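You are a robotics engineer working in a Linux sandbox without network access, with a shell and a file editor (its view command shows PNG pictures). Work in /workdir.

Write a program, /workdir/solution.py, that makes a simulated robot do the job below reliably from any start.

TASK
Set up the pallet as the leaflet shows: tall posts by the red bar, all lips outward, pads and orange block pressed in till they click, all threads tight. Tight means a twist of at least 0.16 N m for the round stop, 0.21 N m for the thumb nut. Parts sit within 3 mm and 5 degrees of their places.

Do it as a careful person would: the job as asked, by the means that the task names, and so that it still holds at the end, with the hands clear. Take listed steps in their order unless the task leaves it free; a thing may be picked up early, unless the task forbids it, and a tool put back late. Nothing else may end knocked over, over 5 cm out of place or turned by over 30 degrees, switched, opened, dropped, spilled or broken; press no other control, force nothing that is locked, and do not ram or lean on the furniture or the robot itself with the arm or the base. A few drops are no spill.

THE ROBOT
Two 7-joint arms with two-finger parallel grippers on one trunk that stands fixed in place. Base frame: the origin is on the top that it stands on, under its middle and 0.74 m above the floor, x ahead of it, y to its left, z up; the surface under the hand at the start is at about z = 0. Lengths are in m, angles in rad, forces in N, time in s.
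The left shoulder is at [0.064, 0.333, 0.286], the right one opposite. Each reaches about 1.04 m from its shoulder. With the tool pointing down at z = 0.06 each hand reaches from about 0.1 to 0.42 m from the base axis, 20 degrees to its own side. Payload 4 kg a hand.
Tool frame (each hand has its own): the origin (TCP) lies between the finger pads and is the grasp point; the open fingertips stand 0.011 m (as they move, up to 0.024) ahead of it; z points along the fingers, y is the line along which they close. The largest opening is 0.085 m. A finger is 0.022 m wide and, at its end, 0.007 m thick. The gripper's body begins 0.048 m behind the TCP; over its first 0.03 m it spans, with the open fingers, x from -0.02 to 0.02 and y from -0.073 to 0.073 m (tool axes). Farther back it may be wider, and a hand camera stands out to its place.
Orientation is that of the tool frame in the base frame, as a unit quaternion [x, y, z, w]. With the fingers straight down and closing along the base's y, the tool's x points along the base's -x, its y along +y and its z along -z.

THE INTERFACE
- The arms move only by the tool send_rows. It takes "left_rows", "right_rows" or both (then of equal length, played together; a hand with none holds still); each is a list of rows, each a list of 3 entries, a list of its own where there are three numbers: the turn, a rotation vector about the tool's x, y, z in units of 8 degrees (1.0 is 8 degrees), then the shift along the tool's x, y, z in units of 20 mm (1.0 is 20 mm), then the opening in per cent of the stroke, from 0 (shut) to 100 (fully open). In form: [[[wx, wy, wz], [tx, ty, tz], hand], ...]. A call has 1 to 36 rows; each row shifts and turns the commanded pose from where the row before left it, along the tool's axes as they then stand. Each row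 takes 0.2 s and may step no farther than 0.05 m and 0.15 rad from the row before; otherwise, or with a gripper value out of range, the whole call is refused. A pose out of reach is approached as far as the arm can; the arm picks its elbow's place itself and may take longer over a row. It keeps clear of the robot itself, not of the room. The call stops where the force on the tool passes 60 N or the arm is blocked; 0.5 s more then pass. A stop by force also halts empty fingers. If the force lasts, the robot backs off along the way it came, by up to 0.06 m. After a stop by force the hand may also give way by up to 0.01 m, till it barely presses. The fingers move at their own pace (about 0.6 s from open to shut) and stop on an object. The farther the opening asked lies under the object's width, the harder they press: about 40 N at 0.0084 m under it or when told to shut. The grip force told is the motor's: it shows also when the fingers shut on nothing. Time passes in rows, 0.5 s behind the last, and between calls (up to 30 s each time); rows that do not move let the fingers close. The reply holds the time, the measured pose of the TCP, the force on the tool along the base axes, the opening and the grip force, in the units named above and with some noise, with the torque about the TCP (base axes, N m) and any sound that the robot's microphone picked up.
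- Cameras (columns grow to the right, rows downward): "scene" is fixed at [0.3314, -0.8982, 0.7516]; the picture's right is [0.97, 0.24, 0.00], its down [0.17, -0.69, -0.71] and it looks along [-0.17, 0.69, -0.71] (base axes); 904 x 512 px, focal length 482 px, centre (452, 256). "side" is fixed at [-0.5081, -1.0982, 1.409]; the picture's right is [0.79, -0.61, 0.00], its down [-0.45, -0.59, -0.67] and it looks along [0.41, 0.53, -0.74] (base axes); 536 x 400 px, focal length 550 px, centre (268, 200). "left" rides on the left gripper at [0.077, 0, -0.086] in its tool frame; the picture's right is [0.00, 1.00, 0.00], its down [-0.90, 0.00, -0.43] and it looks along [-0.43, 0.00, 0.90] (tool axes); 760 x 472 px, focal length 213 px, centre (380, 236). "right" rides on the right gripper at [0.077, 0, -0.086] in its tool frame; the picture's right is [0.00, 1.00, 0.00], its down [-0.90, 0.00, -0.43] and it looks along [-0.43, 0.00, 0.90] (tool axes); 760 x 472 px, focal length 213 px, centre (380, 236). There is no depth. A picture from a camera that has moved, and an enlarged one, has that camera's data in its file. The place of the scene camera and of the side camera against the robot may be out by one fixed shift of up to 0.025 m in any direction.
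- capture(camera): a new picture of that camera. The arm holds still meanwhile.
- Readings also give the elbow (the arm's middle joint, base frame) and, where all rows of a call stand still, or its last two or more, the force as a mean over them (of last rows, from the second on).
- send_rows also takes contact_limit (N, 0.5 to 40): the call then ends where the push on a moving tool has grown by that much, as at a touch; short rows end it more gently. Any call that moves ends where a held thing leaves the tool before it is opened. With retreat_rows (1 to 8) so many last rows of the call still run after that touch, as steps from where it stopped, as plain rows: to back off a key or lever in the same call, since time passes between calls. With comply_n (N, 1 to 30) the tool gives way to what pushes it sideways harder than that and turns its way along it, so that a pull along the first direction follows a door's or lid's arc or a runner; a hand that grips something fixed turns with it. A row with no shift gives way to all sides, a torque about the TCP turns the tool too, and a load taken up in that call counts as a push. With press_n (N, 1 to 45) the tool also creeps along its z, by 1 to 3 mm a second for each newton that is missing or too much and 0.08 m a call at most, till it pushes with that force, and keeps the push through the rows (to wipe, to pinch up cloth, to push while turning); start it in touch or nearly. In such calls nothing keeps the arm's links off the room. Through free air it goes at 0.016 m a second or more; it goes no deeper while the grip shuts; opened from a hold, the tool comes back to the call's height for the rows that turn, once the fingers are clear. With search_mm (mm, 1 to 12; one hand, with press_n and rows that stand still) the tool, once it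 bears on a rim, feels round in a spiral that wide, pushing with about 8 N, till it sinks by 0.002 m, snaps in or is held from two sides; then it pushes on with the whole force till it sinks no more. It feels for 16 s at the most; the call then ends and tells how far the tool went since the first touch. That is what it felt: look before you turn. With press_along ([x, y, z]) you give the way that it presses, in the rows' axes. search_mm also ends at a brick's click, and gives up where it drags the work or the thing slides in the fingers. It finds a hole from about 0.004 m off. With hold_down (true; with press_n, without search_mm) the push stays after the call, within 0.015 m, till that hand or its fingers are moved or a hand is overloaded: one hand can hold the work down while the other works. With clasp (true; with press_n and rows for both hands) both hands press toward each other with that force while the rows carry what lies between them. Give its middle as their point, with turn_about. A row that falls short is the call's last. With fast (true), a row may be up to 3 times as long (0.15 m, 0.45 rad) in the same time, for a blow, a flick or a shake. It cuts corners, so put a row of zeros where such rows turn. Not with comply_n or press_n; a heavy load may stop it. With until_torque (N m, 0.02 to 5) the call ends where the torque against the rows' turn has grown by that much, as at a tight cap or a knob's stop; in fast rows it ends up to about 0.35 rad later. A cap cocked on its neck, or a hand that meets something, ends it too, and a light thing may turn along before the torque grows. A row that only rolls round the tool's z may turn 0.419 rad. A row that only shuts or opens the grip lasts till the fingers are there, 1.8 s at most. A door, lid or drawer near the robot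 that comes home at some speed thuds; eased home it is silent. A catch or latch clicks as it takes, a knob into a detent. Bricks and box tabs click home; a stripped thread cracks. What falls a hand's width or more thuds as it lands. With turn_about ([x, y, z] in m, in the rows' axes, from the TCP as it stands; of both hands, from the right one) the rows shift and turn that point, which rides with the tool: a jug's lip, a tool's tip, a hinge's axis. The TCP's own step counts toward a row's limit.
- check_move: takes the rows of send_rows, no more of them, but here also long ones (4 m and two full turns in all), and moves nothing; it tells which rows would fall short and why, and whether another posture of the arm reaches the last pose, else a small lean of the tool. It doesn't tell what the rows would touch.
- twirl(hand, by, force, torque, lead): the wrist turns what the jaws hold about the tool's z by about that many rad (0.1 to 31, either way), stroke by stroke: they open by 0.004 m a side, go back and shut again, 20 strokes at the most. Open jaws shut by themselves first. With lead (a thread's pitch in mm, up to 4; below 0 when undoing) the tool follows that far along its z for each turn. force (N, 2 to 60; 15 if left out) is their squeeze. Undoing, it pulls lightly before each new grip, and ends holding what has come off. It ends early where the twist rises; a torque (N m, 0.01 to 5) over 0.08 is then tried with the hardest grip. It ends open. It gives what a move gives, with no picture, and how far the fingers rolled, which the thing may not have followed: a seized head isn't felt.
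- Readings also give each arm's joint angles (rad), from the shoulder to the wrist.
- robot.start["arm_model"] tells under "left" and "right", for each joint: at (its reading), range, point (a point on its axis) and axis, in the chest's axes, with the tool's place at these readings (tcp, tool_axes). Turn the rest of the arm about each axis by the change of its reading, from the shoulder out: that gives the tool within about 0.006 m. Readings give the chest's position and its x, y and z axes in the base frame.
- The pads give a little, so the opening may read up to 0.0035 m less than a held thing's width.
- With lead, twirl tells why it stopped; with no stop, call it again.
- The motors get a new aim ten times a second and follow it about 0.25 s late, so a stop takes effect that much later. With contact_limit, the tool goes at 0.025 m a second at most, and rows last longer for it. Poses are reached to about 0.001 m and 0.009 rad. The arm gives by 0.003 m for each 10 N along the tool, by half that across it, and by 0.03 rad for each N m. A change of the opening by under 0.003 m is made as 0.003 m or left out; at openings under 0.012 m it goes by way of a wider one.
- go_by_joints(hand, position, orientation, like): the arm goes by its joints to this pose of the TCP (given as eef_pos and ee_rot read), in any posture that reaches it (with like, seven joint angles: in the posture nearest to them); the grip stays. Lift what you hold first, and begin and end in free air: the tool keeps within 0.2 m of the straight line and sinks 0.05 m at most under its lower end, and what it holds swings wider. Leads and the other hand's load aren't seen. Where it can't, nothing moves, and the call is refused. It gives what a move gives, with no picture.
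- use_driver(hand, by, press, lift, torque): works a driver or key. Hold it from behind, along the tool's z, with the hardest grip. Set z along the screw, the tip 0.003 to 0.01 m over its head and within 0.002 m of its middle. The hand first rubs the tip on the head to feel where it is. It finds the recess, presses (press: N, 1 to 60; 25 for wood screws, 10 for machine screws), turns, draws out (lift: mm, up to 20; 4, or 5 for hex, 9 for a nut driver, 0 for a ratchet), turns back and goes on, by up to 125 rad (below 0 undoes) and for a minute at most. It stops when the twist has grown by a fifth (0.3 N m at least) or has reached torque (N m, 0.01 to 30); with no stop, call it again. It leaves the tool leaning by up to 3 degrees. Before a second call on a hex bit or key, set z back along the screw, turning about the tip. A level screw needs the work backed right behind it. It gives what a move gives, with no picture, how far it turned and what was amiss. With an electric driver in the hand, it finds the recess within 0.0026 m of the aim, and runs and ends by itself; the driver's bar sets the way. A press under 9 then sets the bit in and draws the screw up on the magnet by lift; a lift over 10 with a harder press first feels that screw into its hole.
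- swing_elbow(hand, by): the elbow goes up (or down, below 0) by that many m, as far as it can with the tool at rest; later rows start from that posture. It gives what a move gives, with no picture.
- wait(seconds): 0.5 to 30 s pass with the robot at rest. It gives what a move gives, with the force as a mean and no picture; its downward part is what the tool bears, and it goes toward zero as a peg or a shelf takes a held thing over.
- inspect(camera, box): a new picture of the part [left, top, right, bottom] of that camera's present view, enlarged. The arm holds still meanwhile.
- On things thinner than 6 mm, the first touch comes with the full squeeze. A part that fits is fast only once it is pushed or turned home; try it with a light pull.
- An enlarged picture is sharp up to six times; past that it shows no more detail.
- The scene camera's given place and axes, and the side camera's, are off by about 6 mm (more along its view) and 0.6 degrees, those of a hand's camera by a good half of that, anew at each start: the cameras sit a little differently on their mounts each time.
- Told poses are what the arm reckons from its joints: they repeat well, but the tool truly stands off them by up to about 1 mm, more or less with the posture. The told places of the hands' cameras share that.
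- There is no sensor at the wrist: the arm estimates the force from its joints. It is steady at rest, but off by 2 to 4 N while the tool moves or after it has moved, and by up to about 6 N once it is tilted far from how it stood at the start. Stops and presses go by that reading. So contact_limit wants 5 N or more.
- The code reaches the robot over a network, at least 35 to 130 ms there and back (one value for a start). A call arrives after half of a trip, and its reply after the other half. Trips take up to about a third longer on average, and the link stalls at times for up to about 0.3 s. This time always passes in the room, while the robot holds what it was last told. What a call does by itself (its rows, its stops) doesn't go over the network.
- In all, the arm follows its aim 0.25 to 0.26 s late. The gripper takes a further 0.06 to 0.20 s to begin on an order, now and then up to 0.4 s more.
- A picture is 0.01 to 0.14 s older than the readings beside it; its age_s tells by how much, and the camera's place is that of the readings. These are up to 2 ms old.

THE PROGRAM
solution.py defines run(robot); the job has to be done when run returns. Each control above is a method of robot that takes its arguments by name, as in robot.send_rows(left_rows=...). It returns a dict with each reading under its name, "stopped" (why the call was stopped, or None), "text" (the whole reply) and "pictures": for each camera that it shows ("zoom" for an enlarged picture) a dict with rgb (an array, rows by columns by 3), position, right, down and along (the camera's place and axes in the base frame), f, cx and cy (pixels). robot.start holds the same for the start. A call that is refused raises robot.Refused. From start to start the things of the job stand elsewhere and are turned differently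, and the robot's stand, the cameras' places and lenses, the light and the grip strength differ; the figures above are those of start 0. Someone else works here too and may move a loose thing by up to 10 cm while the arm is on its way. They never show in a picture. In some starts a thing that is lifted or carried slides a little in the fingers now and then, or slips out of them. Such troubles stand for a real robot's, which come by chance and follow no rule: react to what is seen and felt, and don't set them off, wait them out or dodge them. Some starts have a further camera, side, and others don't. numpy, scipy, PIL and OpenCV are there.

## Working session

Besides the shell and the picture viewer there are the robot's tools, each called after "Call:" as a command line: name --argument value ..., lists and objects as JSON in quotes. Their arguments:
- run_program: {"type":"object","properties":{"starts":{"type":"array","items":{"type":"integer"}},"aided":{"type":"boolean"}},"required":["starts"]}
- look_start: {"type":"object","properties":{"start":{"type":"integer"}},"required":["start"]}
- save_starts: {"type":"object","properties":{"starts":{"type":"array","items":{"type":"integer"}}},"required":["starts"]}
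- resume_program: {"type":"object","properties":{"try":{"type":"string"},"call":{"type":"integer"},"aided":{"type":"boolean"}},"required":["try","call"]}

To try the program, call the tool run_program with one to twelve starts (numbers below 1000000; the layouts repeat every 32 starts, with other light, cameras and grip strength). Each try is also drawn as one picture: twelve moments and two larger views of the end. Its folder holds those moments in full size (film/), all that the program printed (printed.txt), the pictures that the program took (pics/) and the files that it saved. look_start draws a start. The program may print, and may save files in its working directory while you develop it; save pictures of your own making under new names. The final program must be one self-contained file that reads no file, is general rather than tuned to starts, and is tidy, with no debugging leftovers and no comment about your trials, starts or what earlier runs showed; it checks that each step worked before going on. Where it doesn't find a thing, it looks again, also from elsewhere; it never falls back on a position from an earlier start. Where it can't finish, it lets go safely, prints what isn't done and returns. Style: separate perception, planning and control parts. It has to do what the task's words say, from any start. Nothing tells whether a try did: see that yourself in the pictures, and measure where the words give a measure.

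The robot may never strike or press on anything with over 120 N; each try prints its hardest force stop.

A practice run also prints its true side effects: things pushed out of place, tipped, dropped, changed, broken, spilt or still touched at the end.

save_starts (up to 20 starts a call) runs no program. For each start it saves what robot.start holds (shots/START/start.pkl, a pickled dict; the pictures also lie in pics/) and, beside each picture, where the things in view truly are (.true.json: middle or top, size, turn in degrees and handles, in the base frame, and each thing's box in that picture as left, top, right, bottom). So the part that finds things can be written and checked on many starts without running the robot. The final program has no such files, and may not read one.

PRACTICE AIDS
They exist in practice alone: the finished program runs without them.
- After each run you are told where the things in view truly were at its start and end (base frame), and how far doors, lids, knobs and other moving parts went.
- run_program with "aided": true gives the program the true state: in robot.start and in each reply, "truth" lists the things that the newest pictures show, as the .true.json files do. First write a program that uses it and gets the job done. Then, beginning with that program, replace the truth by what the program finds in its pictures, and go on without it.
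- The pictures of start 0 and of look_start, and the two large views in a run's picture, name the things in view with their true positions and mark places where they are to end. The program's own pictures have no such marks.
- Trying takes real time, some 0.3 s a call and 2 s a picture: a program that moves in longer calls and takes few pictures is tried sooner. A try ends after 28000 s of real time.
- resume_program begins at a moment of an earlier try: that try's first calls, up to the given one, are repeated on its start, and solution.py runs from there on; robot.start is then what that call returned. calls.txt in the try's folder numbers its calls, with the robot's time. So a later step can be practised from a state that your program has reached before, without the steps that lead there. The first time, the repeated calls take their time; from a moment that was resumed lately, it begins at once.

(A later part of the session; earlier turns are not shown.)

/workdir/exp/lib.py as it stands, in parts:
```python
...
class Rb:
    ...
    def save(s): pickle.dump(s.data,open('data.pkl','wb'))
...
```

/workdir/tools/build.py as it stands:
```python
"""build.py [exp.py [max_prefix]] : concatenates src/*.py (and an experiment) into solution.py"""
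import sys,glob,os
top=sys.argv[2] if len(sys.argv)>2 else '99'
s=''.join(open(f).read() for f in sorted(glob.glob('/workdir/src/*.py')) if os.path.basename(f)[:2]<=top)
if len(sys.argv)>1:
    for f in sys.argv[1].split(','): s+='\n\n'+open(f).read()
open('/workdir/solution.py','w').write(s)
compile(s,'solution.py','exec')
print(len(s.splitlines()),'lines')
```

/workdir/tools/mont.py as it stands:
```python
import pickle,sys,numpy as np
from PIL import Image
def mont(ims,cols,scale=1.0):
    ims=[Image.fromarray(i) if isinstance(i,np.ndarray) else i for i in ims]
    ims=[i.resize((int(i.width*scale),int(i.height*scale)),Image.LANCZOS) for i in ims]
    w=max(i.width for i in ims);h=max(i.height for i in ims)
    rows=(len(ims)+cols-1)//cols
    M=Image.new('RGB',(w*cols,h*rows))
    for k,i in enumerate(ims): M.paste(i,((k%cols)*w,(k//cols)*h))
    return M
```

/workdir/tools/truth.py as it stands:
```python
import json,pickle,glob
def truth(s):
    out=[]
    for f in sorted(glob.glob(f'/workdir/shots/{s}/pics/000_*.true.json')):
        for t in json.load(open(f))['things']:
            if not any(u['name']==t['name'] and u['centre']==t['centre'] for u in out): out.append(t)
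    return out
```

Call:
run_program --starts '[14]' --aided true

```text
start 14: the program ran to its end; ended at 389 s after 86 calls; force stops 0; side effects: none; picture: runs/007_start14/film.png
truly, at the start (base frame, m): pallet deck middle [0.29, 0.1, 0.03], turned -90.0 degrees; tall post middle [0.299, 0.54, 0.042], turned 148.0 degrees; tall post middle [0.436, 0.387, 0.017], turned 4.0 degrees; short post middle [0.137, 0.448, 0.019], turned 65.0 degrees; short post middle [0.165, 0.26, 0.019], turned -37.0 degrees; end bar middle [0.312, -0.151, 0.024], turned -94.0 degrees; rest pad middle [0.116, -0.016, 0.009], turned -149.0 degrees; rest pad middle [0.217, -0.192, 0.015], turned -94.0 degrees; rest pad middle [0.153, -0.255, 0.009], turned -82.0 degrees; rest pad middle [0.093, -0.193, 0.009], turned 45.0 degrees; data block middle [0.338, -0.417, 0.01], turned 29.0 degrees; round stop middle [0.404, -0.116, 0.018], turned 135.0 degrees; thumb nut middle [0.42, -0.257, 0.009], turned 44.0 degrees; thumb nut middle [0.213, -0.312, 0.022], turned -62.0 degrees; leaflet middle [0.546, 0.157, 0.133], turned -92.0 degrees; bushes bin middle [0.663, -0.36, 0.363], turned -90.0 degrees
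truly, at the end (base frame, m): pallet deck middle [0.29, 0.1, 0.03], turned -90.0 degrees; tall post middle [0.299, 0.54, 0.042], turned 148.0 degrees; tall post middle [0.436, 0.387, 0.017], turned 4.0 degrees; short post middle [0.137, 0.448, 0.019], turned 65.0 degrees; short post middle [0.165, 0.26, 0.019], turned -37.0 degrees; end bar middle [0.291, 0.228, 0.036], turned -90.0 degrees; rest pad middle [0.116, -0.016, 0.009], turned -149.0 degrees; rest pad middle [0.217, -0.192, 0.015], turned -94.0 degrees; rest pad middle [0.153, -0.255, 0.009], turned -82.0 degrees; rest pad middle [0.093, -0.193, 0.009], turned 45.0 degrees; data block middle [0.29, 0.108, 0.028], turned 90.0 degrees; round stop middle [0.404, -0.116, 0.018], turned 135.0 degrees; thumb nut middle [0.262, 0.228, 0.054], turned 25.0 degrees; thumb nut middle [0.213, -0.312, 0.022], turned -62.0 degrees; post holder middle [0.29, 0.39, 0.009], turned -90.0 degrees; leaflet middle [0.546, 0.157, 0.133], turned -92.0 degrees
 [0.927, 0.376, -0.002, -0.001]
right_force: [1.1, 0.1, 0.2]
right_mean force: [0.89, 0.17, 0.18]
right_wrist_torque: [0.03, 0.13, 0.04]
right_finger_gap: 0.0418
right_finger_force: 0.0
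right
twirl t 295.2 p [0.2615 0.2277 0.077 ] F [0.7, 0.3, 0.4] M [-0.05, 0.11, -0.03] gap 0.0418 0.1 {'stopped': None, 'fingers rolled': 15.359, 'strokes': 6}
time_s: 295.2
left_eef_pos: [0.3497, 0.4998, 0.3501]
left_ee_rot: [-0.297, 0.955, -0.001, 0.001]
left_force: [-0.2, -1.0, 0.0]
left_mean force: [-0.15, -1.07, 0.07]
left_wrist_torque: [0.13, 0.23, -0.16]
left_finger_gap: 0.0853
left_finger_force: 0.1
left_joint angles: [-1.513, 0.175, -1.14, 1.635, 0.157, 1.433, 2.899]
left_elbow: [0.055, 0.397, 0.7011]
right_eef_pos: [0.2615, 0.2277, 0.077]
right_ee_rot: [-0.528, 0.85, 0.0, 0.005]
right_force: [0.7, 0.3, 0.4]
right_mean force: [0.54, 0.55, 0.39]
right_wrist_torque: [-0.05, 0.11, -0.03]
right_finger_gap: 0.0418
right_finger_force: 0.1
right_jo
twirl t 365.9 p [0.2613 0.2278 0.0757] F [0.6, 0.0, -1.4] M [0.17, 0.15, 0.15] gap 0.0418 0.2 {'stopped': None, 'fingers rolled': 15.708, 'strokes': 6}
time_s: 365.9
left_eef_pos: [0.3497, 0.4998, 0.3501]
left_ee_rot: [-0.297, 0.955, -0.001, 0.001]
left_force: [-0.2, -1.2, 0.3]
left_mean force: [-0.16, -1.14, 0.21]
left_wrist_torque: [0.18, 0.25, -0.17]
left_finger_gap: 0.0853
left_finger_force: 0.0
left_joint angles: [-1.513, 0.173, -1.138, 1.635, 0.157, 1.433, 2.899]
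left_elbow: [0.055, 0.397, 0.7011]
right_eef_pos: [0.2613, 0.2278, 0.0757]
right_ee_rot: [-0.524, 0.852, -0.003, 0.002]
right_force: [0.6, 0.0, -1.4]
right_mean force: [0.52, 0.01, -1.39]
right_wrist_torque: [0.17, 0.15, 0.15]
right_finger_gap: 0.0418
right_finger_force: 0.2
ri
twirl t 389.3 p [0.2617 0.2283 0.0762] F [0.3, -1.1, -0.8] M [0.1, 0.02, -0.13] gap 0.0425 0.0 {'stopped': 'the twist at the wrist rose to the torque asked for', 'fingers rolled': 0.82, 'strokes': 2}
time_s: 389.3
left_eef_pos: [0.3497, 0.4998, 0.3501]
left_ee_rot: [-0.297, 0.955, -0.001, 0.001]
left_force: [-0.2, -1.1, 0.2]
left_mean force: [-0.08, -1.16, 0.25]
left_wrist_torque: [0.16, 0.24, -0.16]
left_finger_gap: 0.0853
left_finger_force: 0.1
left_joint angles: [-1.513, 0.173, -1.138, 1.635, 0.157, 1.433, 2.899]
left_elbow: [0.055, 0.397, 0.7011]
right_eef_pos: [0.2617, 0.2283, 0.0762]
right_ee_rot: [0.819, 0.574, 0.004, 0.001]
right_force: [0.3, -1.1, -0.8]
right_mean force: [0.41, -1.03, -0.87]
right_wrist_torque: [0.1, 0.02, -0.13]
right_finger_gap: 0.0425
right_finger_force: 0.0
ri
```

```bash
cd /workdir && grep -v '^left_\|^right_\|^time_s\|^chest\|^right$\|^ri$' runs/007_start14/printed.txt | cut -c1-260; python3 - <<'E'
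import pickle,sys
sys.path.insert(0,'tools')
from mont import mont
D=pickle.load(open('runs/007_start14/data.pkl','rb'))
print([d['name'] for d in D]); print(D[-1]['last']['text'][-500:])
mont([d['pic']['rgb'] for d in D if any(k in d['name'] for k in ('held','hover','_in','_on','_tw'))][:12],3,0.75).save('view/a.png')
E
```

```text
no ik right [0.312  0.1804 0.198 ]
deck (array([290.41,  99.63,  26.73]), array([ -0.  ,  -0.  , -89.89])) [-1.2201 -3.9738  5.5697  0.8037  1.9071  3.1481]
loc [0.9146 0.9145 0.876  0.3738] [ 338.4479 -417.5454    8.9238] [   0.5227   -1.8127 -150.5582]
at grasp t 96.9 p [ 0.3387 -0.417   0.0342] F [0.3, -0.9, -0.1] M [0.17, 0.08, 0.08] gap 0.0403 0.1 {'stopped': None, "right joints allow a turn about the tool's z of": [2.094, -6.283]}
shut t 98.1 p [ 0.3385 -0.4168  0.0339] F [0.3, 0.4, 0.2] M [-0.05, 0.07, 0.12] gap 0.0239 27.3 {'stopped': None, "right joints allow a turn about the tool's z of": [2.094, -6.283]}
lifted t 99.8 p [ 0.3391 -0.4164  0.1348] F [0.9, -0.2, -1.1] M [0.05, 0.06, -0.14] gap 0.0239 27.6 {'stopped': None, "right joints allow a turn about the tool's z of": [2.269, -6.283]}
held (array([ 0.4 , -0.78, 24.97]), array([-179.12,    1.79,    0.  ])) seen (array([-0.58, -0.98, 26.25]), array([-179.8 ,    1.13,    0.19])) 0.8967385188417604
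hover t 106.6 p [0.2899 0.1067 0.0639] F [0.9, 1.1, 0.6] M [-0.25, 0.07, -0.04] gap 0.0239 27.5 {'stopped': None, "right joints allow a turn about the tool's z of": [1.222, -6.283]}
goal (array([290.  , 107.25,  51.71]), array([179.12,   1.79, -89.91]))
press8 t 109.2 p [0.2899 0.108  0.0535] F [2.6, -0.4, 7.4] M [0.04, 0.04, 0.17] gap 0.0239 27.8 {'stopped': None, "right joints allow a turn about the tool's z of": [1.222, -6.283]}
right joints allow a turn about the tool's z of: [1.222, -6.283]
press20 t 111.7 p [0.29   0.1082 0.0519] F [0.6, -3.2, 18.8] M [-0.27, 0.0, 0.04] gap 0.0239 27.0 {'stopped': None, "right joints allow a turn about the tool's z of": [1.222, -6.283], 'heard': 'snap'}
press35 t 114.2 p [0.2901 0.1086 0.0503] F [-3.3, -8.1, 34.6] M [-0.41, -0.15, 0.07] gap 0.0239 27.6 {'stopped': None, "right joints allow a turn about the tool's z of": [1.222, -6.283]}
left t 117.4 p [0.2897 0.1073 0.135 ] F [-0.1, 0.2, -1.1] M [0.06, 0.16, -0.06] gap 0.04 0.1 {'stopped': None, "right joints allow a turn about the tool's z of": [1.222, -6.283]}
loc [0.912  0.1296 0.0954 0.0627] [ 312.9446 -151.1444   24.2282] [ 0.1512 -0.7723 86.3108]
at grasp t 141.1 p [ 0.3125 -0.1508  0.0423] F [0.3, 0.3, 0.8] M [-0.09, 0.11, 0.04] gap 0.04 0.0 {'stopped': None, "right joints allow a turn about the tool's z of": [6.283, -1.92]}
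shut t 142.1 p [ 0.3126 -0.1507  0.0425] F [0.0, -0.4, 0.5] M [0.08, 0.11, 0.05] gap 0.0239 27.7 {'stopped': None, "right joints allow a turn about the tool's z of": [6.283, -1.92]}
lifted t 143.6 p [ 0.3131 -0.1516  0.142 ] F [0.9, 1.0, -2.0] M [-0.04, -0.06, 0.13] gap 0.0239 27.6 {'stopped': None, "right joints allow a turn about the tool's z of": [6.283, -2.094]}
held (array([-0.37, -0.42, 18.27]), array([-179.85,    0.77,   89.91])) seen (array([-1.07, -0.24, 19.09]), array([179.87,   0.59,  89.86])) 0.9293757159471568
hover t 149.7 p [0.2904 0.2281 0.0913] F [-0.8, -0.3, -1.0] M [0.09, -0.24, 0.08] gap 0.0239 27.7 {'stopped': None, "right joints allow a turn about the tool's z of": [5.585, -1.571]}
goal (array([289.75, 228.29,  54.99]), array([-179.23,    0.15, -179.98]))
press8 t 153.3 p [0.2906 0.2277 0.0577] F [0.6, 2.5, 0.4] M [0.11, 0.12, -0.04] gap 0.0239 27.7 {'stopped': None, "right joints allow a turn about the tool's z of": [5.585, -1.571]}
press8 t 156.9 p [0.2908 0.2278 0.0552] F [-0.2, -0.2, 8.4] M [0.05, 0.2, 0.02] gap 0.0239 28.2 {'stopped': None, "right joints allow a turn about the tool's z of": [5.585, -1.571]}
left t 159.8 p [0.2894 0.2287 0.1509] F [-0.1, 0.3, -1.5] M [0.05, 0.25, -0.01] gap 0.04 0.0 {'stopped': None, "right joints allow a turn about the tool's z of": [5.585, -1.396]}
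loc [0.8527] [ 420.8523 -256.9339    0.6726] [ 0.0554 -0.1726 89.1182]
at grasp t 186.5 p [ 0.4207 -0.2565  0.0283] F [-0.1, 0.3, 0.4] M [0.01, 0.19, 0.09] gap 0.044 0.1 {'stopped': None, "right joints allow a turn about the tool's z of": [1.571, -6.283]}
shut t 188.0 p [ 0.4206 -0.2563  0.0284] F [0.5, 0.2, 0.2] M [0.04, 0.25, 0.12] gap 0.0279 28.1 {'stopped': None, "right joints allow a turn about the tool's z of": [1.571, -6.283]}
lifted t 189.5 p [ 0.4205 -0.2578  0.128 ] F [0.2, 0.3, -1.4] M [-0.01, 0.11, 0.12] gap 0.0279 28.3 {'stopped': None, "right joints allow a turn about the tool's z of": [1.745, -6.283]}
held (array([ 0.21, -0.65, 27.73]), array([179.95,   0.22, 134.68])) seen (array([ 0.61, -0.93, 27.44]), array([-179.75,   -0.36,  134.65])) 0.9068459687809691
hover t 208.0 p [0.2611 0.2286 0.091 ] F [1.8, -0.6, -0.3] M [0.09, 0.24, 0.05] gap 0.0279 28.2 {'stopped': None, "right joints allow a turn about the tool's z of": [6.283, -0.873]}
goal (array([261.88, 228.28,  74.46]), array([-179.88,   -0.19, -135.21]))
press6 t 210.6 p [0.2618 0.2285 0.0804] F [-0.7, -3.3, 7.1] M [-0.1, 0.06, -0.18] gap 0.0279 27.5 {'stopped': None, "right joints allow a turn about the tool's z of": [6.283, -0.873]}
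twirl t 232.9 p [0.2613 0.228  0.0791] F [1.1, 0.1, 0.2] M [0.03, 0.13, 0.04] gap 0.0418 0.0 {'stopped': None, 'fingers rolled': 6.301, 'strokes': 3}
twirl t 295.2 p [0.2615 0.2277 0.077 ] F [0.7, 0.3, 0.4] M [-0.05, 0.11, -0.03] gap 0.0418 0.1 {'stopped': None, 'fingers rolled': 15.359, 'strokes': 6}
twirl t 365.9 p [0.2613 0.2278 0.0757] F [0.6, 0.0, -1.4] M [0.17, 0.15, 0.15] gap 0.0418 0.2 {'stopped': None, 'fingers rolled': 15.708, 'strokes': 6}
twirl t 389.3 p [0.2617 0.2283 0.0762] F [0.3, -1.1, -0.8] M [0.1, 0.02, -0.13] gap 0.0425 0.0 {'stopped': 'the twist at the wrist rose to the torque asked for', 'fingers rolled': 0.82, 'strokes': 2}
['deck', 'deck', 'deck', 'deck', 'deck', 'block', 'block', 'block_held', 'block_hover', 'block_in', 'bar', 'bar', 'bar_held', 'bar_hover', 'bar_in', 'nut', 'nut', 'nut_held', 'nut_hover', 'nut_on', 'nut_tw', 'nut_tw', 'nut_tw', 'nut_tw']
rot: [0.819, 0.574, 0.004, 0.001]
right_force: [0.3, -1.1, -0.8]
right_mean force: [0.41, -1.03, -0.87]
right_wrist_torque: [0.1, 0.02, -0.13]
right_finger_gap: 0.0425
right_finger_force: 0.0
right_joint angles: [1.108, 0.902, -0.236, 1.237, 0.223, 1.021, -0.152]
right_elbow: [0.212, -0.0379, 0.5481]
chest position: [-0.0001, 0.0001, 0.2858]
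chest axes: [[1.0, 0.0, 0.0], [0.0, 1.0, 0.0], [0.0, 0.0, 1.0]]
fingers rolled: 0.82
strokes: 2
stopped: the twist at the wrist rose to the torque asked for
```

View /workdir/view/a.png

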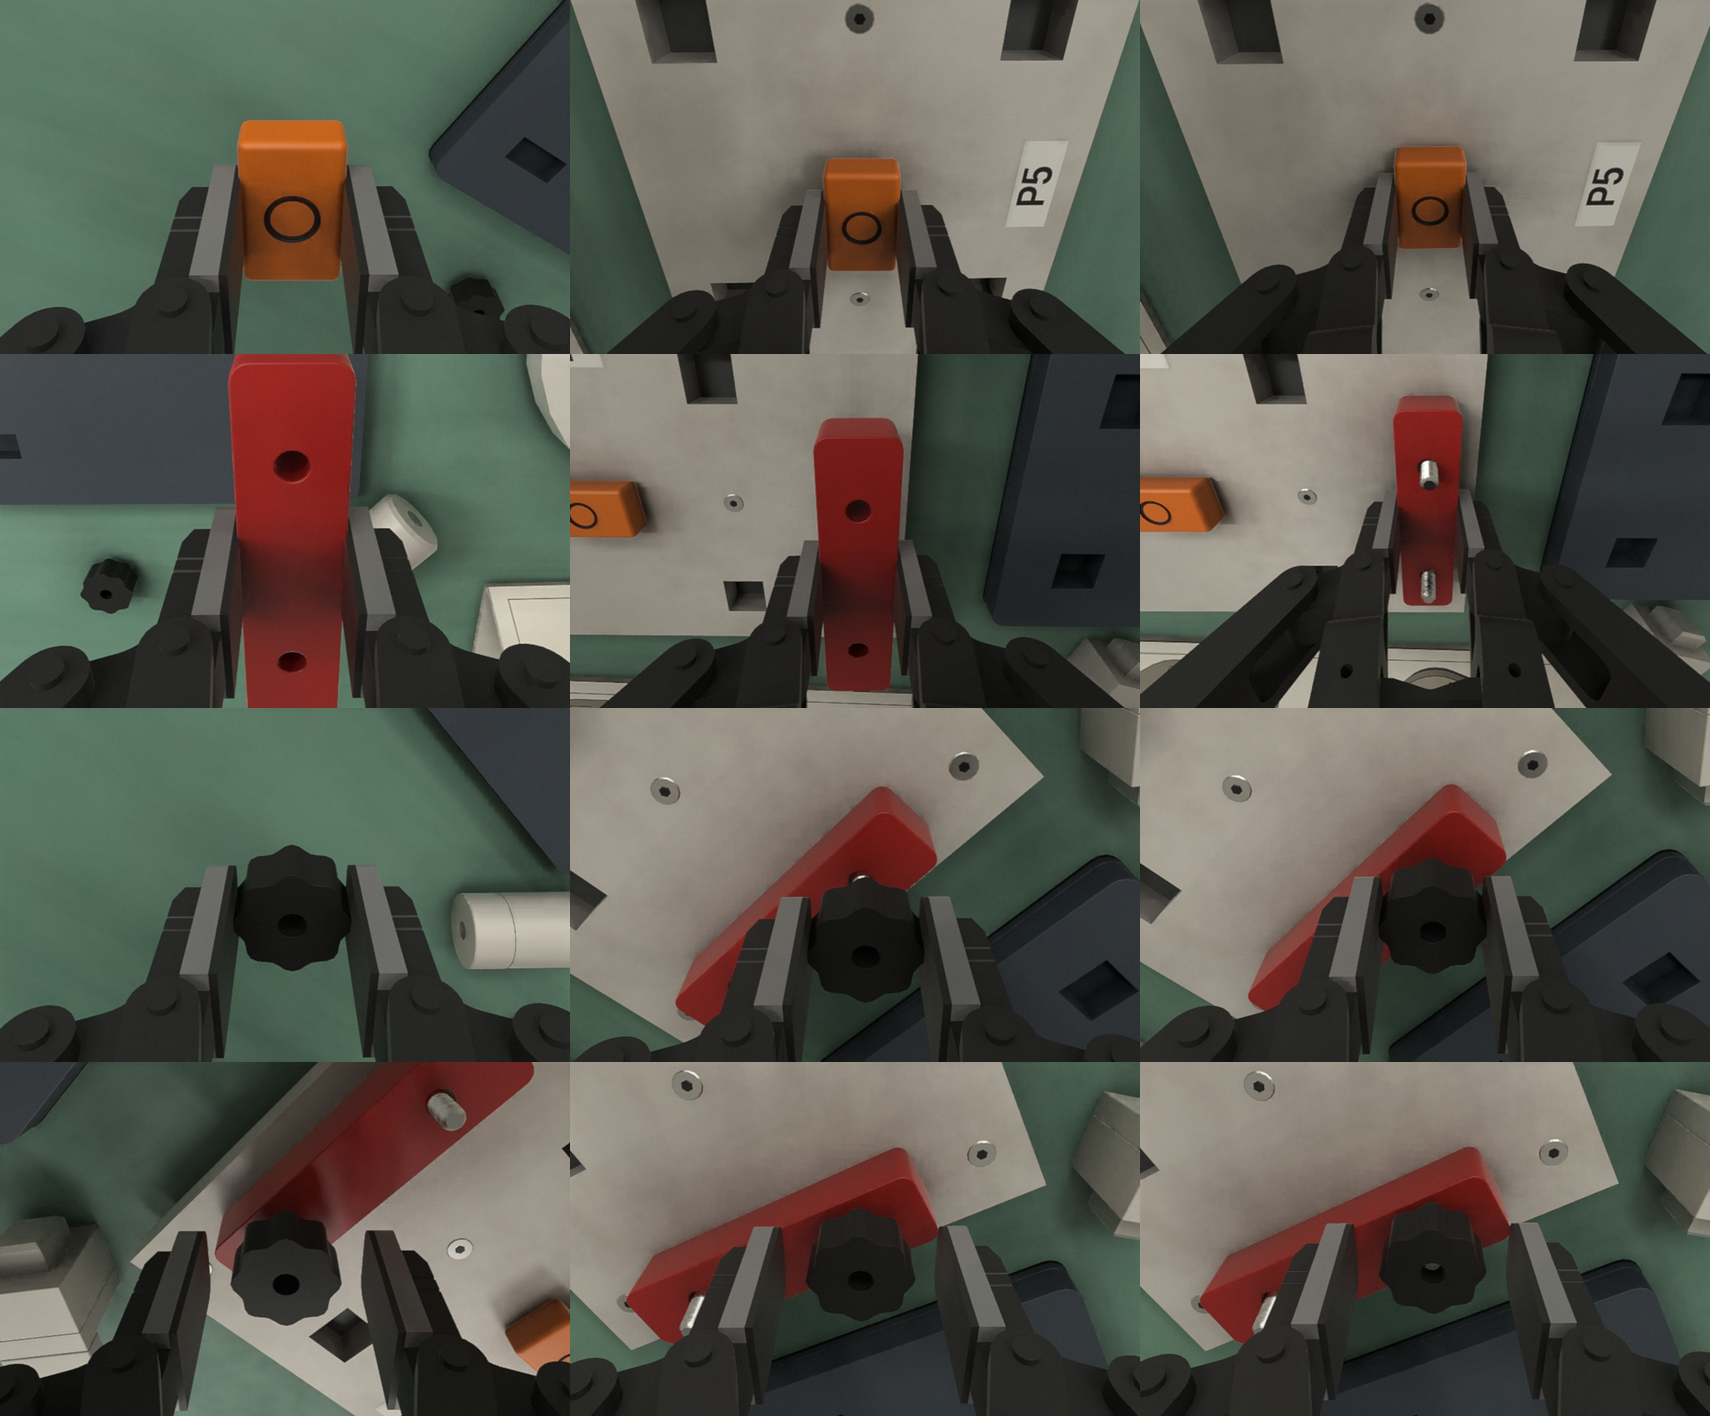

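```bash
cd /workdir && tail -14 runs/007_start14/calls.txt | cut -c1-200; python3 - <<'E'
import pickle
D=pickle.load(open('runs/007_start14/data.pkl','rb'))
for d in D[-6:]: print(d['name'],d['last']['time_s'],d['last']['right_joint angles'])
E
cat > exp/e4.py <<'E'
def run(robot):
    print(list(robot.start.keys()))
    class S: pass
    st=pickle.load(open('/workdir/shots/14/start.pkl','rb')) if False else None
    h='right'; l=robot.wait(seconds=0.5)
    def br(l,tag): print(tag,l['time_s'],l[h+'_eef_pos'],'q7',l[h+'_joint angles'][6],'F',l[h+'_force'],'M',l[h+'_wrist_torque'],l[h+'_finger_gap'],{k:l[k] for k in('stopped','fingers rolled','strokes','heard') if k in l})
    br(l,'start')
    for by in (1.0,1.0,2.0,3.0,3.0,3.0,3.0,1.5,1.5):
        br(robot.twirl(hand=h,by=by,force=15,torque=0.3,lead=1.0),by)
    for k in range(3):
        l=robot.twirl(hand=h,by=31,force=15,torque=0.3,lead=1.0); br(l,31)
        if l['stopped']: break
    for t in (0.3,0.45,0.6,0.9,1.5):
        br(robot.twirl(hand=h,by=1.0,force=15,torque=t,lead=1.0),('torque',t))
E
python3 tools/build.py exp/lib.py,exp/e4.py
```

```text
73 205.3 s go_by_joints
74 206.9 s send_rows
75 208.0 s send_rows
76 208.1 s inspect
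77 210.6 s send_rows
78 210.6 s inspect
79 232.9 s twirl
80 233.0 s inspect
81 295.2 s twirl
82 295.2 s inspect
83 365.9 s twirl
84 365.9 s inspect
85 389.3 s twirl
86 389.3 s inspect
nut_hover 208.0 [1.196, 0.873, -0.054, 1.222, 0.047, 1.051, 2.669]
nut_on 210.6 [1.194, 0.887, -0.056, 1.229, 0.051, 1.03, 2.665]
nut_tw 232.9 [1.375, 0.894, 0.314, 1.244, -0.288, 1.047, -0.258]
nut_tw 295.2 [1.518, 0.934, 0.597, 1.269, -0.531, 1.086, -2.902]
nut_tw 365.9 [1.503, 0.934, 0.564, 1.255, -0.497, 1.089, -2.934]
nut_tw 389.3 [1.108, 0.902, -0.236, 1.237, 0.223, 1.021, -0.152]
781 lines
```

Call:
resume_program --try "007_start14" --call 77 --aided true

```text
start 14: the program ran to its end; ended at 504 s after 17 calls; force stops 0; side effects: none; picture: runs/008_start14/film.png
truly, at the start (base frame, m): pallet deck middle [0.29, 0.1, 0.03], turned -90.0 degrees; tall post middle [0.299, 0.54, 0.042], turned 148.0 degrees; tall post middle [0.436, 0.387, 0.017], turned 4.0 degrees; short post middle [0.137, 0.448, 0.019], turned 65.0 degrees; short post middle [0.165, 0.26, 0.019], turned -37.0 degrees; end bar middle [0.312, -0.151, 0.024], turned -94.0 degrees; rest pad middle [0.116, -0.016, 0.009], turned -149.0 degrees; rest pad middle [0.217, -0.192, 0.015], turned -94.0 degrees; rest pad middle [0.153, -0.255, 0.009], turned -82.0 degrees; rest pad middle [0.093, -0.193, 0.009], turned 45.0 degrees; data block middle [0.338, -0.417, 0.01], turned 29.0 degrees; round stop middle [0.404, -0.116, 0.018], turned 135.0 degrees; thumb nut middle [0.42, -0.257, 0.009], turned 44.0 degrees; thumb nut middle [0.213, -0.312, 0.022], turned -62.0 degrees; leaflet middle [0.546, 0.157, 0.133], turned -92.0 degrees; bushes bin middle [0.663, -0.36, 0.363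], turned -90.0 degrees
truly, at the end (base frame, m): pallet deck middle [0.29, 0.1, 0.03], turned -90.0 degrees; tall post middle [0.299, 0.54, 0.042], turned 148.0 degrees; tall post middle [0.436, 0.387, 0.017], turned 4.0 degrees; short post middle [0.137, 0.448, 0.019], turned 65.0 degrees; short post middle [0.165, 0.26, 0.019], turned -37.0 degrees; end bar middle [0.29, 0.228, 0.036], turned -90.0 degrees; rest pad middle [0.116, -0.016, 0.009], turned -149.0 degrees; rest pad middle [0.217, -0.192, 0.015], turned -94.0 degrees; rest pad middle [0.153, -0.255, 0.009], turned -82.0 degrees; rest pad middle [0.093, -0.193, 0.009], turned 45.0 degrees; data block middle [0.29, 0.108, 0.028], turned 90.0 degrees; round stop middle [0.404, -0.116, 0.018], turned 135.0 degrees; thumb nut middle [0.261, 0.228, 0.054], turned 10.0 degrees; thumb nut middle [0.213, -0.312, 0.022], turned -62.0 degrees; post holder middle [0.29, 0.39, 0.009], turned -90.0 degrees; leaflet middle [0.546, 0.157, 0.133], turned -92.0 degrees
18 {'stopped': None, 'fingers rolled': 0.995, 'strokes': 1}
1.0 224.0 [0.2617, 0.228, 0.0766] q7 0.703 F [0.8, 0.6, -0.7] M [-0.08, 0.22, -0.09] 0.0415 {'stopped': None, 'fingers rolled': 0.995, 'strokes': 1}
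2.0 231.7 [0.2617, 0.2281, 0.0762] q7 -1.107 F [0.8, -0.1, 0.0] M [0.01, 0.1, 0.0] 0.0415 {'stopped': None, 'fingers rolled': 2.007, 'strokes': 2}
3.0 248.9 [0.2619, 0.2279, 0.0761] q7 -1.934 F [0.6, 0.2, 0.7] M [-0.09, 0.16, 0.02] 0.0415 {'stopped': None, 'fingers rolled': 3.002, 'strokes': 3}
3.0 265.6 [0.2618, 0.2279, 0.0757] q7 -2.765 F [0.4, -0.7, 0.4] M [0.18, 0.01, -0.02] 0.0415 {'stopped': None, 'fingers rolled': 3.002, 'strokes': 2}
3.0 289.4 [0.2615, 0.2284, 0.0751] q7 -2.651 F [0.6, 0.3, 1.3] M [0.03, 0.18, -0.06] 0.0415 {'stopped': None, 'fingers rolled': 3.002, 'strokes': 3}
3.0 313.7 [0.261, 0.2282, 0.0742] q7 -2.541 F [0.4, 0.9, -0.5] M [-0.02, 0.1, 0.0] 0.0415 {'stopped': None, 'fingers rolled': 3.002, 'strokes': 3}
1.5 334.1 [0.2606, 0.2285, 0.0734] q7 -2.035 F [0.4, 0.8, 0.3] M [-0.12, 0.1, 0.06] 0.0415 {'stopped': None, 'fingers rolled': 1.501, 'strokes': 2}
1.5 348.1 [0.2611, 0.2281, 0.0732] q7 -2.424 F [0.7, 0.2, 0.8] M [-0.07, 0.13, -0.05] 0.0415 {'stopped': None, 'fingers rolled': 1.501, 'strokes': 2}
31 420.0 [0.2611, 0.228, 0.0707] q7 -2.89 F [0.5, 0.2, 0.6] M [-0.02, 0.18, -0.2] 0.0415 {'stopped': None, 'fingers rolled': 16.232, 'strokes': 6}
31 445.5 [0.2608, 0.2282, 0.07] q7 -1.669 F [0.7, -0.9, -0.1] M [0.0, 0.07, 0.16] 0.0415 {'stopped': 'the twist at the wrist rose to the torque asked for', 'fingers rolled': 2.513, 'strokes': 3}
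('torque', 0.3) 457.6 [0.2612, 0.228, 0.0702] q7 -1.887 F [-0.8, -0.7, -0.6] M [0.29, -0.22, 0.13] 0.0418 {'stopped': 'the twist at the wrist rose to the torque asked for', 'fingers rolled': 0.035, 'strokes': 2}
('torque', 0.45) 469.5 [0.2614, 0.2274, 0.0701] q7 -2.07 F [0.2, 0.1, -1.1] M [0.09, -0.03, -0.04] 0.0412 {'stopped': 'the twist at the wrist rose to the torque asked for', 'fingers rolled': 0.017, 'strokes': 2}
('torque', 0.6) 477.0 [0.2612, 0.2284, 0.0706] q7 -2.936 F [1.5, 0.9, -0.7] M [-0.08, 0.17, 0.0] 0.0403 {'stopped': None, 'fingers rolled': 0.995, 'strokes': 1}
('torque', 0.9) 491.2 [0.2611, 0.2287, 0.0705] q7 -2.875 F [1.0, -0.7, 0.1] M [0.34, 0.12, -0.03] 0.0415 {'stopped': None, 'fingers rolled': 0.995, 'strokes': 1}
('torque', 1.5) 504.2 [0.2615, 0.2294, 0.0699] q7 -2.819 F [0.0, 0.0, -0.6] M [0.03, 0.13, -0.01] 0.0415 {'stopped': None, 'fingers rolled': 0.995, 'strokes': 1}
```

```bash
cd /workdir && cat > exp/e4.py <<'E'
def run(robot):
    h='right'; l=robot.wait(seconds=0.5)
    def br(l,tag): print(tag,l['time_s'],l[h+'_eef_pos'],'q7',l[h+'_joint angles'][6],'F',l[h+'_force'],'M',l[h+'_wrist_torque'],l[h+'_finger_gap'],l[h+'_finger_force'],{k:l[k] for k in('stopped','fingers rolled','strokes','heard') if l.get(k)})
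    br(l,'start')
    def row(roll=0,dz=0,gap=0.028): return [[0,0,roll/np.radians(8)],[0,0,dz/0.02],gap/0.085*100]
    def yaw(l): R=Rotation.from_quat(l[h+'_ee_rot']).as_matrix(); return np.arctan2(R[1,0],R[0,0])
    def wrap(a): return (a+np.pi)%(2*np.pi)-np.pi
    y0=yaw(l); tot=0
    br(robot.send_rows(right_rows=[row(gap=0.038)]),'open')
    for k in range(20):
        l=robot.send_rows(right_rows=[row(gap=0.024)]+[row(0.4,0.4/2/np.pi*0.001,0.024)]*6,until_torque=0.25)
        a=wrap(y0-yaw(l)-1.5)+1.5; tot+=a; br(l,(k,round(a,2),round(tot,1)))
        stop=l['stopped']
        n=int(np.ceil(abs(a)/0.4))
        l=robot.send_rows(right_rows=[row(gap=0.038)]+[row(-a/n,0,0.038)]*n)
        if stop and tot>30: break
    l=robot.send_rows(right_rows=[row(gap=0)]); br(l,'hard')
    for k in range(12):
        l=robot.send_rows(right_rows=[row(0.015,0,0)]*(1 if k<8 else 8)); br(l,round(wrap(y0-yaw(l)),3))
    # does the deck slide?
    l=robot.send_rows(right_rows=[[[0,0,0],[0.1,0,0],0]]*5,contact_limit=30); br(l,'push')
    l=robot.send_rows(right_rows=[row(gap=0.038)]);br(l,'open')
E
python3 tools/build.py exp/lib.py,exp/e4.py
```

```text
789 lines
```

Call:
resume_program --try "007_start14" --call 77 --aided true

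```text
start 14: the program ran to its end; ended at 317 s after 47 calls; force stops 0; side effects: none; picture: runs/009_start14/film.png
truly, at the start (base frame, m): pallet deck middle [0.29, 0.1, 0.03], turned -90.0 degrees; tall post middle [0.299, 0.54, 0.042], turned 148.0 degrees; tall post middle [0.436, 0.387, 0.017], turned 4.0 degrees; short post middle [0.137, 0.448, 0.019], turned 65.0 degrees; short post middle [0.165, 0.26, 0.019], turned -37.0 degrees; end bar middle [0.312, -0.151, 0.024], turned -94.0 degrees; rest pad middle [0.116, -0.016, 0.009], turned -149.0 degrees; rest pad middle [0.217, -0.192, 0.015], turned -94.0 degrees; rest pad middle [0.153, -0.255, 0.009], turned -82.0 degrees; rest pad middle [0.093, -0.193, 0.009], turned 45.0 degrees; data block middle [0.338, -0.417, 0.01], turned 29.0 degrees; round stop middle [0.404, -0.116, 0.018], turned 135.0 degrees; thumb nut middle [0.42, -0.257, 0.009], turned 44.0 degrees; thumb nut middle [0.213, -0.312, 0.022], turned -62.0 degrees; leaflet middle [0.546, 0.157, 0.133], turned -92.0 degrees; bushes bin middle [0.663, -0.36, 0.363], turned -90.0 degrees
truly, at the end (base frame, m): pallet deck middle [0.288, 0.099, 0.03], turned -89.0 degrees; tall post middle [0.299, 0.54, 0.042], turned 148.0 degrees; tall post middle [0.436, 0.387, 0.017], turned 4.0 degrees; short post middle [0.137, 0.448, 0.019], turned 65.0 degrees; short post middle [0.165, 0.26, 0.019], turned -37.0 degrees; end bar middle [0.286, 0.227, 0.036], turned -89.0 degrees; rest pad middle [0.116, -0.016, 0.009], turned -149.0 degrees; rest pad middle [0.217, -0.192, 0.015], turned -94.0 degrees; rest pad middle [0.153, -0.255, 0.009], turned -82.0 degrees; rest pad middle [0.093, -0.193, 0.009], turned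 45.0 degrees; data block middle [0.288, 0.107, 0.028], turned 91.0 degrees; round stop middle [0.404, -0.116, 0.018], turned 135.0 degrees; thumb nut middle [0.257, 0.227, 0.055], turned 10.0 degrees; thumb nut middle [0.213, -0.312, 0.022], turned -62.0 degrees; post holder middle [0.29, 0.39, 0.009], turned -90.0 degrees; leaflet middle [0.546, 0.157, 0.133], turned -92.0 degrees
0.822 F [0.9, -3.4, -0.4] M [-0.26, 0.34, 0.08] 0.0273 13.0 {}
(10, np.float64(2.4), np.float64(24.5)) 274.8 [0.2615, 0.228, 0.0741] q7 0.853 F [1.2, -1.5, 0.6] M [0.13, -0.08, -0.04] 0.0276 14.2 {}
(11, np.float64(2.4), np.float64(26.9)) 280.6 [0.2613, 0.2277, 0.0737] q7 0.845 F [1.5, -3.1, -0.2] M [-0.28, 0.23, 0.02] 0.0276 13.0 {}
(12, np.float64(0.09), np.float64(27.0)) 285.5 [0.2616, 0.2284, 0.073] q7 2.234 F [-1.2, 0.2, 0.1] M [-0.12, -0.18, -0.01] 0.0276 10.4 {'stopped': 'stopped in row 2 (right hand): the torque grew by the amount asked; the commanded pose is now the measured one'}
(13, np.float64(2.41), np.float64(29.4)) 289.5 [0.2614, 0.2276, 0.0725] q7 0.873 F [0.9, -4.2, 0.8] M [-0.01, 0.35, -0.07] 0.0267 10.7 {}
(14, np.float64(2.02), np.float64(31.5)) 295.9 [0.2617, 0.2276, 0.0721] q7 1.154 F [0.0, -0.8, 0.9] M [-0.1, -0.03, 0.03] 0.0279 12.9 {'stopped': 'stopped in row 7 (right hand): the torque grew by the amount asked; the commanded pose is now the measured one'}
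hard 299.5 [0.2614, 0.2284, 0.0723] q7 2.351 F [0.1, 0.6, 0.0] M [0.41, 0.14, 0.21] 0.0279 27.9 {}
0.013 300.2 [0.2614, 0.2284, 0.0723] q7 2.335 F [0.4, 2.6, 0.1] M [0.2, 0.13, 0.25] 0.0279 28.1 {}
0.028 301.0 [0.2614, 0.2284, 0.0723] q7 2.321 F [0.7, 2.7, -0.5] M [0.22, 0.19, 0.21] 0.0279 28.0 {}
0.043 301.7 [0.2614, 0.2284, 0.0723] q7 2.307 F [0.5, 2.8, 0.3] M [0.17, 0.13, 0.07] 0.0279 27.9 {}
0.058 302.4 [0.2614, 0.2284, 0.0723] q7 2.295 F [0.1, 2.8, 0.0] M [0.1, 0.2, 0.1] 0.0279 27.4 {}
0.075 303.2 [0.2614, 0.2284, 0.0722] q7 2.279 F [-0.2, 3.0, -0.4] M [0.15, 0.22, 0.04] 0.0279 27.6 {}
0.088 303.9 [0.2614, 0.2284, 0.0722] q7 2.267 F [0.2, 4.1, -0.2] M [0.09, 0.16, 0.12] 0.0279 27.6 {}
0.103 304.7 [0.2613, 0.2283, 0.0722] q7 2.255 F [1.4, 3.5, -0.6] M [0.08, 0.4, 0.09] 0.0279 27.3 {}
0.118 305.4 [0.2613, 0.2283, 0.0722] q7 2.239 F [-0.1, 3.1, -0.5] M [0.01, 0.05, 0.06] 0.0279 28.0 {}
0.237 307.6 [0.2614, 0.2283, 0.0722] q7 2.138 F [0.0, 4.1, 0.9] M [0.02, -0.09, -0.07] 0.0279 27.5 {}
0.362 309.7 [0.2614, 0.2283, 0.0721] q7 2.028 F [0.0, 4.0, -0.4] M [0.11, 0.13, 0.1] 0.0279 28.0 {}
0.479 311.9 [0.2613, 0.2282, 0.0721] q7 1.925 F [0.7, 3.5, 0.4] M [0.07, 0.15, -0.04] 0.0279 27.9 {}
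0.597 314.0 [0.2614, 0.2282, 0.072] q7 1.824 F [0.7, 2.6, -0.5] M [0.12, 0.25, -0.14] 0.0279 28.0 {}
push 315.6 [0.2575, 0.2269, 0.0721] q7 1.803 F [6.5, 6.0, -0.1] M [0.0, 0.08, -0.09] 0.0279 27.9 {}
open 316.9 [0.2576, 0.2268, 0.0721] q7 1.801 F [0.6, 1.4, 0.2] M [-0.15, 0.02, -0.13] 0.0375 0.0 {}
```

```bash
cd /workdir && cat $(ls -d runs/* | tail -1)/printed.txt | cut -c1-220 | head -26
```

```text
start 211.6 [0.262, 0.2283, 0.0801] q7 2.665 F [-0.7, -3.2, 7.1] M [-0.1, 0.06, -0.18] 0.0279 27.7 {}
open 213.0 [0.262, 0.2283, 0.08] q7 2.665 F [0.0, -0.1, 0.4] M [0.01, 0.06, -0.18] 0.0381 0.0 {}
(0, np.float64(0.52), np.float64(0.5)) 214.7 [0.2623, 0.2281, 0.0799] q7 2.244 F [0.3, 1.2, 2.0] M [-0.17, -0.04, 0.11] 0.0279 12.8 {'stopped': 'stopped in row 4 (right hand): the torque grew by the amount asked; the com
(1, np.float64(2.41), np.float64(2.9)) 219.8 [0.2617, 0.2276, 0.0793] q7 0.749 F [-0.7, -2.9, 1.1] M [-0.12, 0.27, 0.03] 0.0279 13.7 {}
(2, np.float64(2.4), np.float64(5.3)) 226.4 [0.2617, 0.2276, 0.0801] q7 0.766 F [0.9, -4.2, 0.7] M [-0.26, 0.43, -0.08] 0.0273 12.1 {}
(3, np.float64(2.4), np.float64(7.7)) 233.8 [0.2616, 0.2278, 0.0784] q7 0.794 F [0.3, -2.8, 0.1] M [-0.15, -0.04, 0.03] 0.0279 13.1 {}
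(4, np.float64(2.39), np.float64(10.1)) 239.1 [0.2616, 0.2282, 0.078] q7 0.792 F [0.4, -1.5, -0.3] M [-0.15, 0.06, 0.07] 0.0276 13.4 {}
(5, np.float64(2.41), np.float64(12.5)) 244.5 [0.2617, 0.2271, 0.0779] q7 0.782 F [-0.4, -2.6, 2.6] M [-0.09, 0.12, 0.05] 0.0276 13.3 {}
(6, np.float64(2.4), np.float64(14.9)) 250.8 [0.2618, 0.2279, 0.077] q7 0.801 F [1.2, -4.3, 0.2] M [0.03, -0.13, -0.03] 0.0279 13.2 {}
(7, np.float64(2.4), np.float64(17.3)) 256.1 [0.2617, 0.2284, 0.0757] q7 0.813 F [2.3, 0.1, 0.3] M [-0.08, 0.13, 0.1] 0.0273 10.7 {}
(8, np.float64(2.4), np.float64(19.7)) 262.3 [0.2616, 0.2269, 0.0759] q7 0.822 F [-0.2, -6.2, 2.0] M [-0.14, 0.03, -0.08] 0.0279 13.5 {}
(9, np.float64(2.4), np.float64(22.1)) 268.5 [0.2616, 0.2281, 0.0752] q7 0.822 F [0.9, -3.4, -0.4] M [-0.26, 0.34, 0.08] 0.0273 13.0 {}
(10, np.float64(2.4), np.float64(24.5)) 274.8 [0.2615, 0.228, 0.0741] q7 0.853 F [1.2, -1.5, 0.6] M [0.13, -0.08, -0.04] 0.0276 14.2 {}
(11, np.float64(2.4), np.float64(26.9)) 280.6 [0.2613, 0.2277, 0.0737] q7 0.845 F [1.5, -3.1, -0.2] M [-0.28, 0.23, 0.02] 0.0276 13.0 {}
(12, np.float64(0.09), np.float64(27.0)) 285.5 [0.2616, 0.2284, 0.073] q7 2.234 F [-1.2, 0.2, 0.1] M [-0.12, -0.18, -0.01] 0.0276 10.4 {'stopped': 'stopped in row 2 (right hand): the torque grew by the amount asked; the 
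(13, np.float64(2.41), np.float64(29.4)) 289.5 [0.2614, 0.2276, 0.0725] q7 0.873 F [0.9, -4.2, 0.8] M [-0.01, 0.35, -0.07] 0.0267 10.7 {}
(14, np.float64(2.02), np.float64(31.5)) 295.9 [0.2617, 0.2276, 0.0721] q7 1.154 F [0.0, -0.8, 0.9] M [-0.1, -0.03, 0.03] 0.0279 12.9 {'stopped': 'stopped in row 7 (right hand): the torque grew by the amount asked; the c
hard 299.5 [0.2614, 0.2284, 0.0723] q7 2.351 F [0.1, 0.6, 0.0] M [0.41, 0.14, 0.21] 0.0279 27.9 {}
0.013 300.2 [0.2614, 0.2284, 0.0723] q7 2.335 F [0.4, 2.6, 0.1] M [0.2, 0.13, 0.25] 0.0279 28.1 {}
0.028 301.0 [0.2614, 0.2284, 0.0723] q7 2.321 F [0.7, 2.7, -0.5] M [0.22, 0.19, 0.21] 0.0279 28.0 {}
0.043 301.7 [0.2614, 0.2284, 0.0723] q7 2.307 F [0.5, 2.8, 0.3] M [0.17, 0.13, 0.07] 0.0279 27.9 {}
0.058 302.4 [0.2614, 0.2284, 0.0723] q7 2.295 F [0.1, 2.8, 0.0] M [0.1, 0.2, 0.1] 0.0279 27.4 {}
0.075 303.2 [0.2614, 0.2284, 0.0722] q7 2.279 F [-0.2, 3.0, -0.4] M [0.15, 0.22, 0.04] 0.0279 27.6 {}
0.088 303.9 [0.2614, 0.2284, 0.0722] q7 2.267 F [0.2, 4.1, -0.2] M [0.09, 0.16, 0.12] 0.0279 27.6 {}
0.103 304.7 [0.2613, 0.2283, 0.0722] q7 2.255 F [1.4, 3.5, -0.6] M [0.08, 0.4, 0.09] 0.0279 27.3 {}
0.118 305.4 [0.2613, 0.2283, 0.0722] q7 2.239 F [-0.1, 3.1, -0.5] M [0.01, 0.05, 0.06] 0.0279 28.0 {}
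```

```bash
cd /workdir && head -c 900 runs/008_start14/printed.txt; echo; python3 - <<'E'
import pickle
s=pickle.load(open('shots/14/start.pkl','rb'))
print(s['arm_model']['right']['range'])
import sys;sys.path.insert(0,'tools')
from truth import *
for t in truth(14): print(t['name'],t['centre'],t['yaw'],t['tilt'],t['size'])
for l in (4,24,11,7,19,5,17,29,30):
  print(l,[(t['name'],t['centre'],t['yaw'],t['tilt']) for t in truth(l) if t['tilt'] not in (0,) and 'stop' not in t['name']])
E
```

```text
['stopped', 'text', 'time_s', 'left_eef_pos', 'left_ee_rot', 'left_force', 'left_mean force', 'left_wrist_torque', 'left_finger_gap', 'left_finger_force', 'left_joint angles', 'left_elbow', 'right_eef_pos', 'right_ee_rot', 'right_force', 'right_mean force', 'right_wrist_torque', 'right_finger_gap', 'right_finger_force', 'right_joint angles', 'right_elbow', "right joints allow a turn about the tool's z of", 'chest position', 'chest axes', 'truth', 'pictures', 'arm_model']
start 211.6 [0.262, 0.2283, 0.0801] q7 2.665 F [-0.7, -3.2, 7.1] M [-0.1, 0.06, -0.18] 0.0279 {'stopped': None}
1.0 217.7 [0.2618, 0.2289, 0.0768] q7 1.662 F [-0.1, 1.0, -0.3] M [-0.02, 0.09, -0.15] 0.0418 {'stopped': None, 'fingers rolled': 0.995, 'strokes': 1}
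1.0 224.0 [0.2617, 0.228, 0.0766] q7 0.703 F [0.8, 0.6, -0.7] M [-0.08, 0.22, -0.09] 0.0415 {'stopped': None, 'fingers rolled': 0.995, 'strokes': 1}
2.0 231.7 [0
[[-3.05433, 3.05433], [-2.19911, 2.19911], [-3.05433, 3.05433], [0.03491, 2.53073], [-3.05433, 3.05433], [-2.04204, 2.04204], [-3.05433, 3.05433]]
pallet deck [0.29, 0.1, 0.03] -90.0 0 [0.3, 0.17, 0.059]
tall post [0.299, 0.54, 0.042] 148.0 0 [0.034, 0.038, 0.084]
tall post [0.436, 0.387, 0.017] 4.0 90 [0.034, 0.038, 0.084]
short post [0.137, 0.448, 0.019] 65.0 90 [0.034, 0.038, 0.062]
short post [0.165, 0.26, 0.019] -37.0 90 [0.034, 0.038, 0.062]
end bar [0.312, -0.151, 0.024] -94.0 0 [0.024, 0.1, 0.02]
rest pad [0.116, -0.016, 0.009] -149.0 0 [0.018, 0.018, 0.018]
rest pad [0.217, -0.192, 0.015] -94.0 0 [0.018, 0.018, 0.018]
rest pad [0.153, -0.255, 0.009] -82.0 180 [0.018, 0.018, 0.018]
rest pad [0.093, -0.193, 0.009] 45.0 0 [0.018, 0.018, 0.018]
data block [0.338, -0.417, 0.01] 29.0 0 [0.04, 0.024, 0.02]
round stop [0.404, -0.116, 0.018] 135.0 90 [0.035, 0.035, 0.06]
thumb nut [0.42, -0.257, 0.009] 44.0 0 [0.028, 0.028, 0.017]
thumb nut [0.213, -0.312, 0.022] -62.0 0 [0.028, 0.028, 0.017]
leaflet [0.546, 0.157, 0.133] -92.0 0 [0.42, 0.193, 0.265]
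bushes bin [0.663, -0.36, 0.363] -90.0 1 [0.135, 0.177, 0.1]
4 [('tall post', [0.406, 0.481, 0.019], 121.0, 90), ('rest pad', [0.139, -0.045, 0.009], 54.0, 90)]
24 [('rest pad', [0.318, -0.502, 0.009], -165.0, 90), ('thumb nut', [0.226, -0.267, 0.014], 11.0, 90), ('bushes bin', [0.663, -0.56, 0.363], -90.0, 1)]
11 [('short post', [0.226, -0.032, 0.019], -2.0, 90), ('end bar', [0.372, -0.358, 0.012], 79.0, 90), ('thumb nut', [0.352, -0.61, 0.014], 178.0, 90), ('bushes bin', [0.663, -0.66, 0.363], -90.0, 1), ('dowels bin', [0.663, 0.26, 0.363], -90.0, 1)]
7 [('tall post', [0.35, 0.51, 0.019], -6.0, 90), ('tall post', [0.483, 0.32, 0.019], -78.0, 90), ('short post', [0.149, 0.416, 0.019], -105.0, 90), ('data block', [0.308, -0.423, 0.01], 172.0, 45), ('bushes bin', [0.663, -0.46, 0.363], -90.0, 1)]
19 [('rest pad', [0.219, -0.542, 0.009], -11.0, 180), ('data block', [0.346, -0.531, 0.01], -3.0, 45), ('bushes bin', [0.663, -0.56, 0.363], -90.0, 1)]
5 [('tall post', [0.414, 0.531, 0.017], -120.0, 90), ('thumb nut', [0.239, -0.135, 0.012], 132.0, 32), ('dowels bin', [0.663, 0.56, 0.363], -90.0, 1)]
17 [('tall post', [0.434, -0.007, 0.034], -5.0, 51), ('rest pad', [0.167, -0.561, 0.009], -10.0, 180), ('bushes bin', [0.663, -0.66, 0.363], -90.0, 1)]
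29 [('tall post', [0.346, 0.118, 0.035], -88.0, 48), ('bushes bin', [0.663, -0.51, 0.363], -90.0, 1)]
30 [('tall post', [0.223, 0.464, 0.017], 74.0, 90), ('bushes bin', [0.613, -0.51, 0.363], -90.0, 1)]
```

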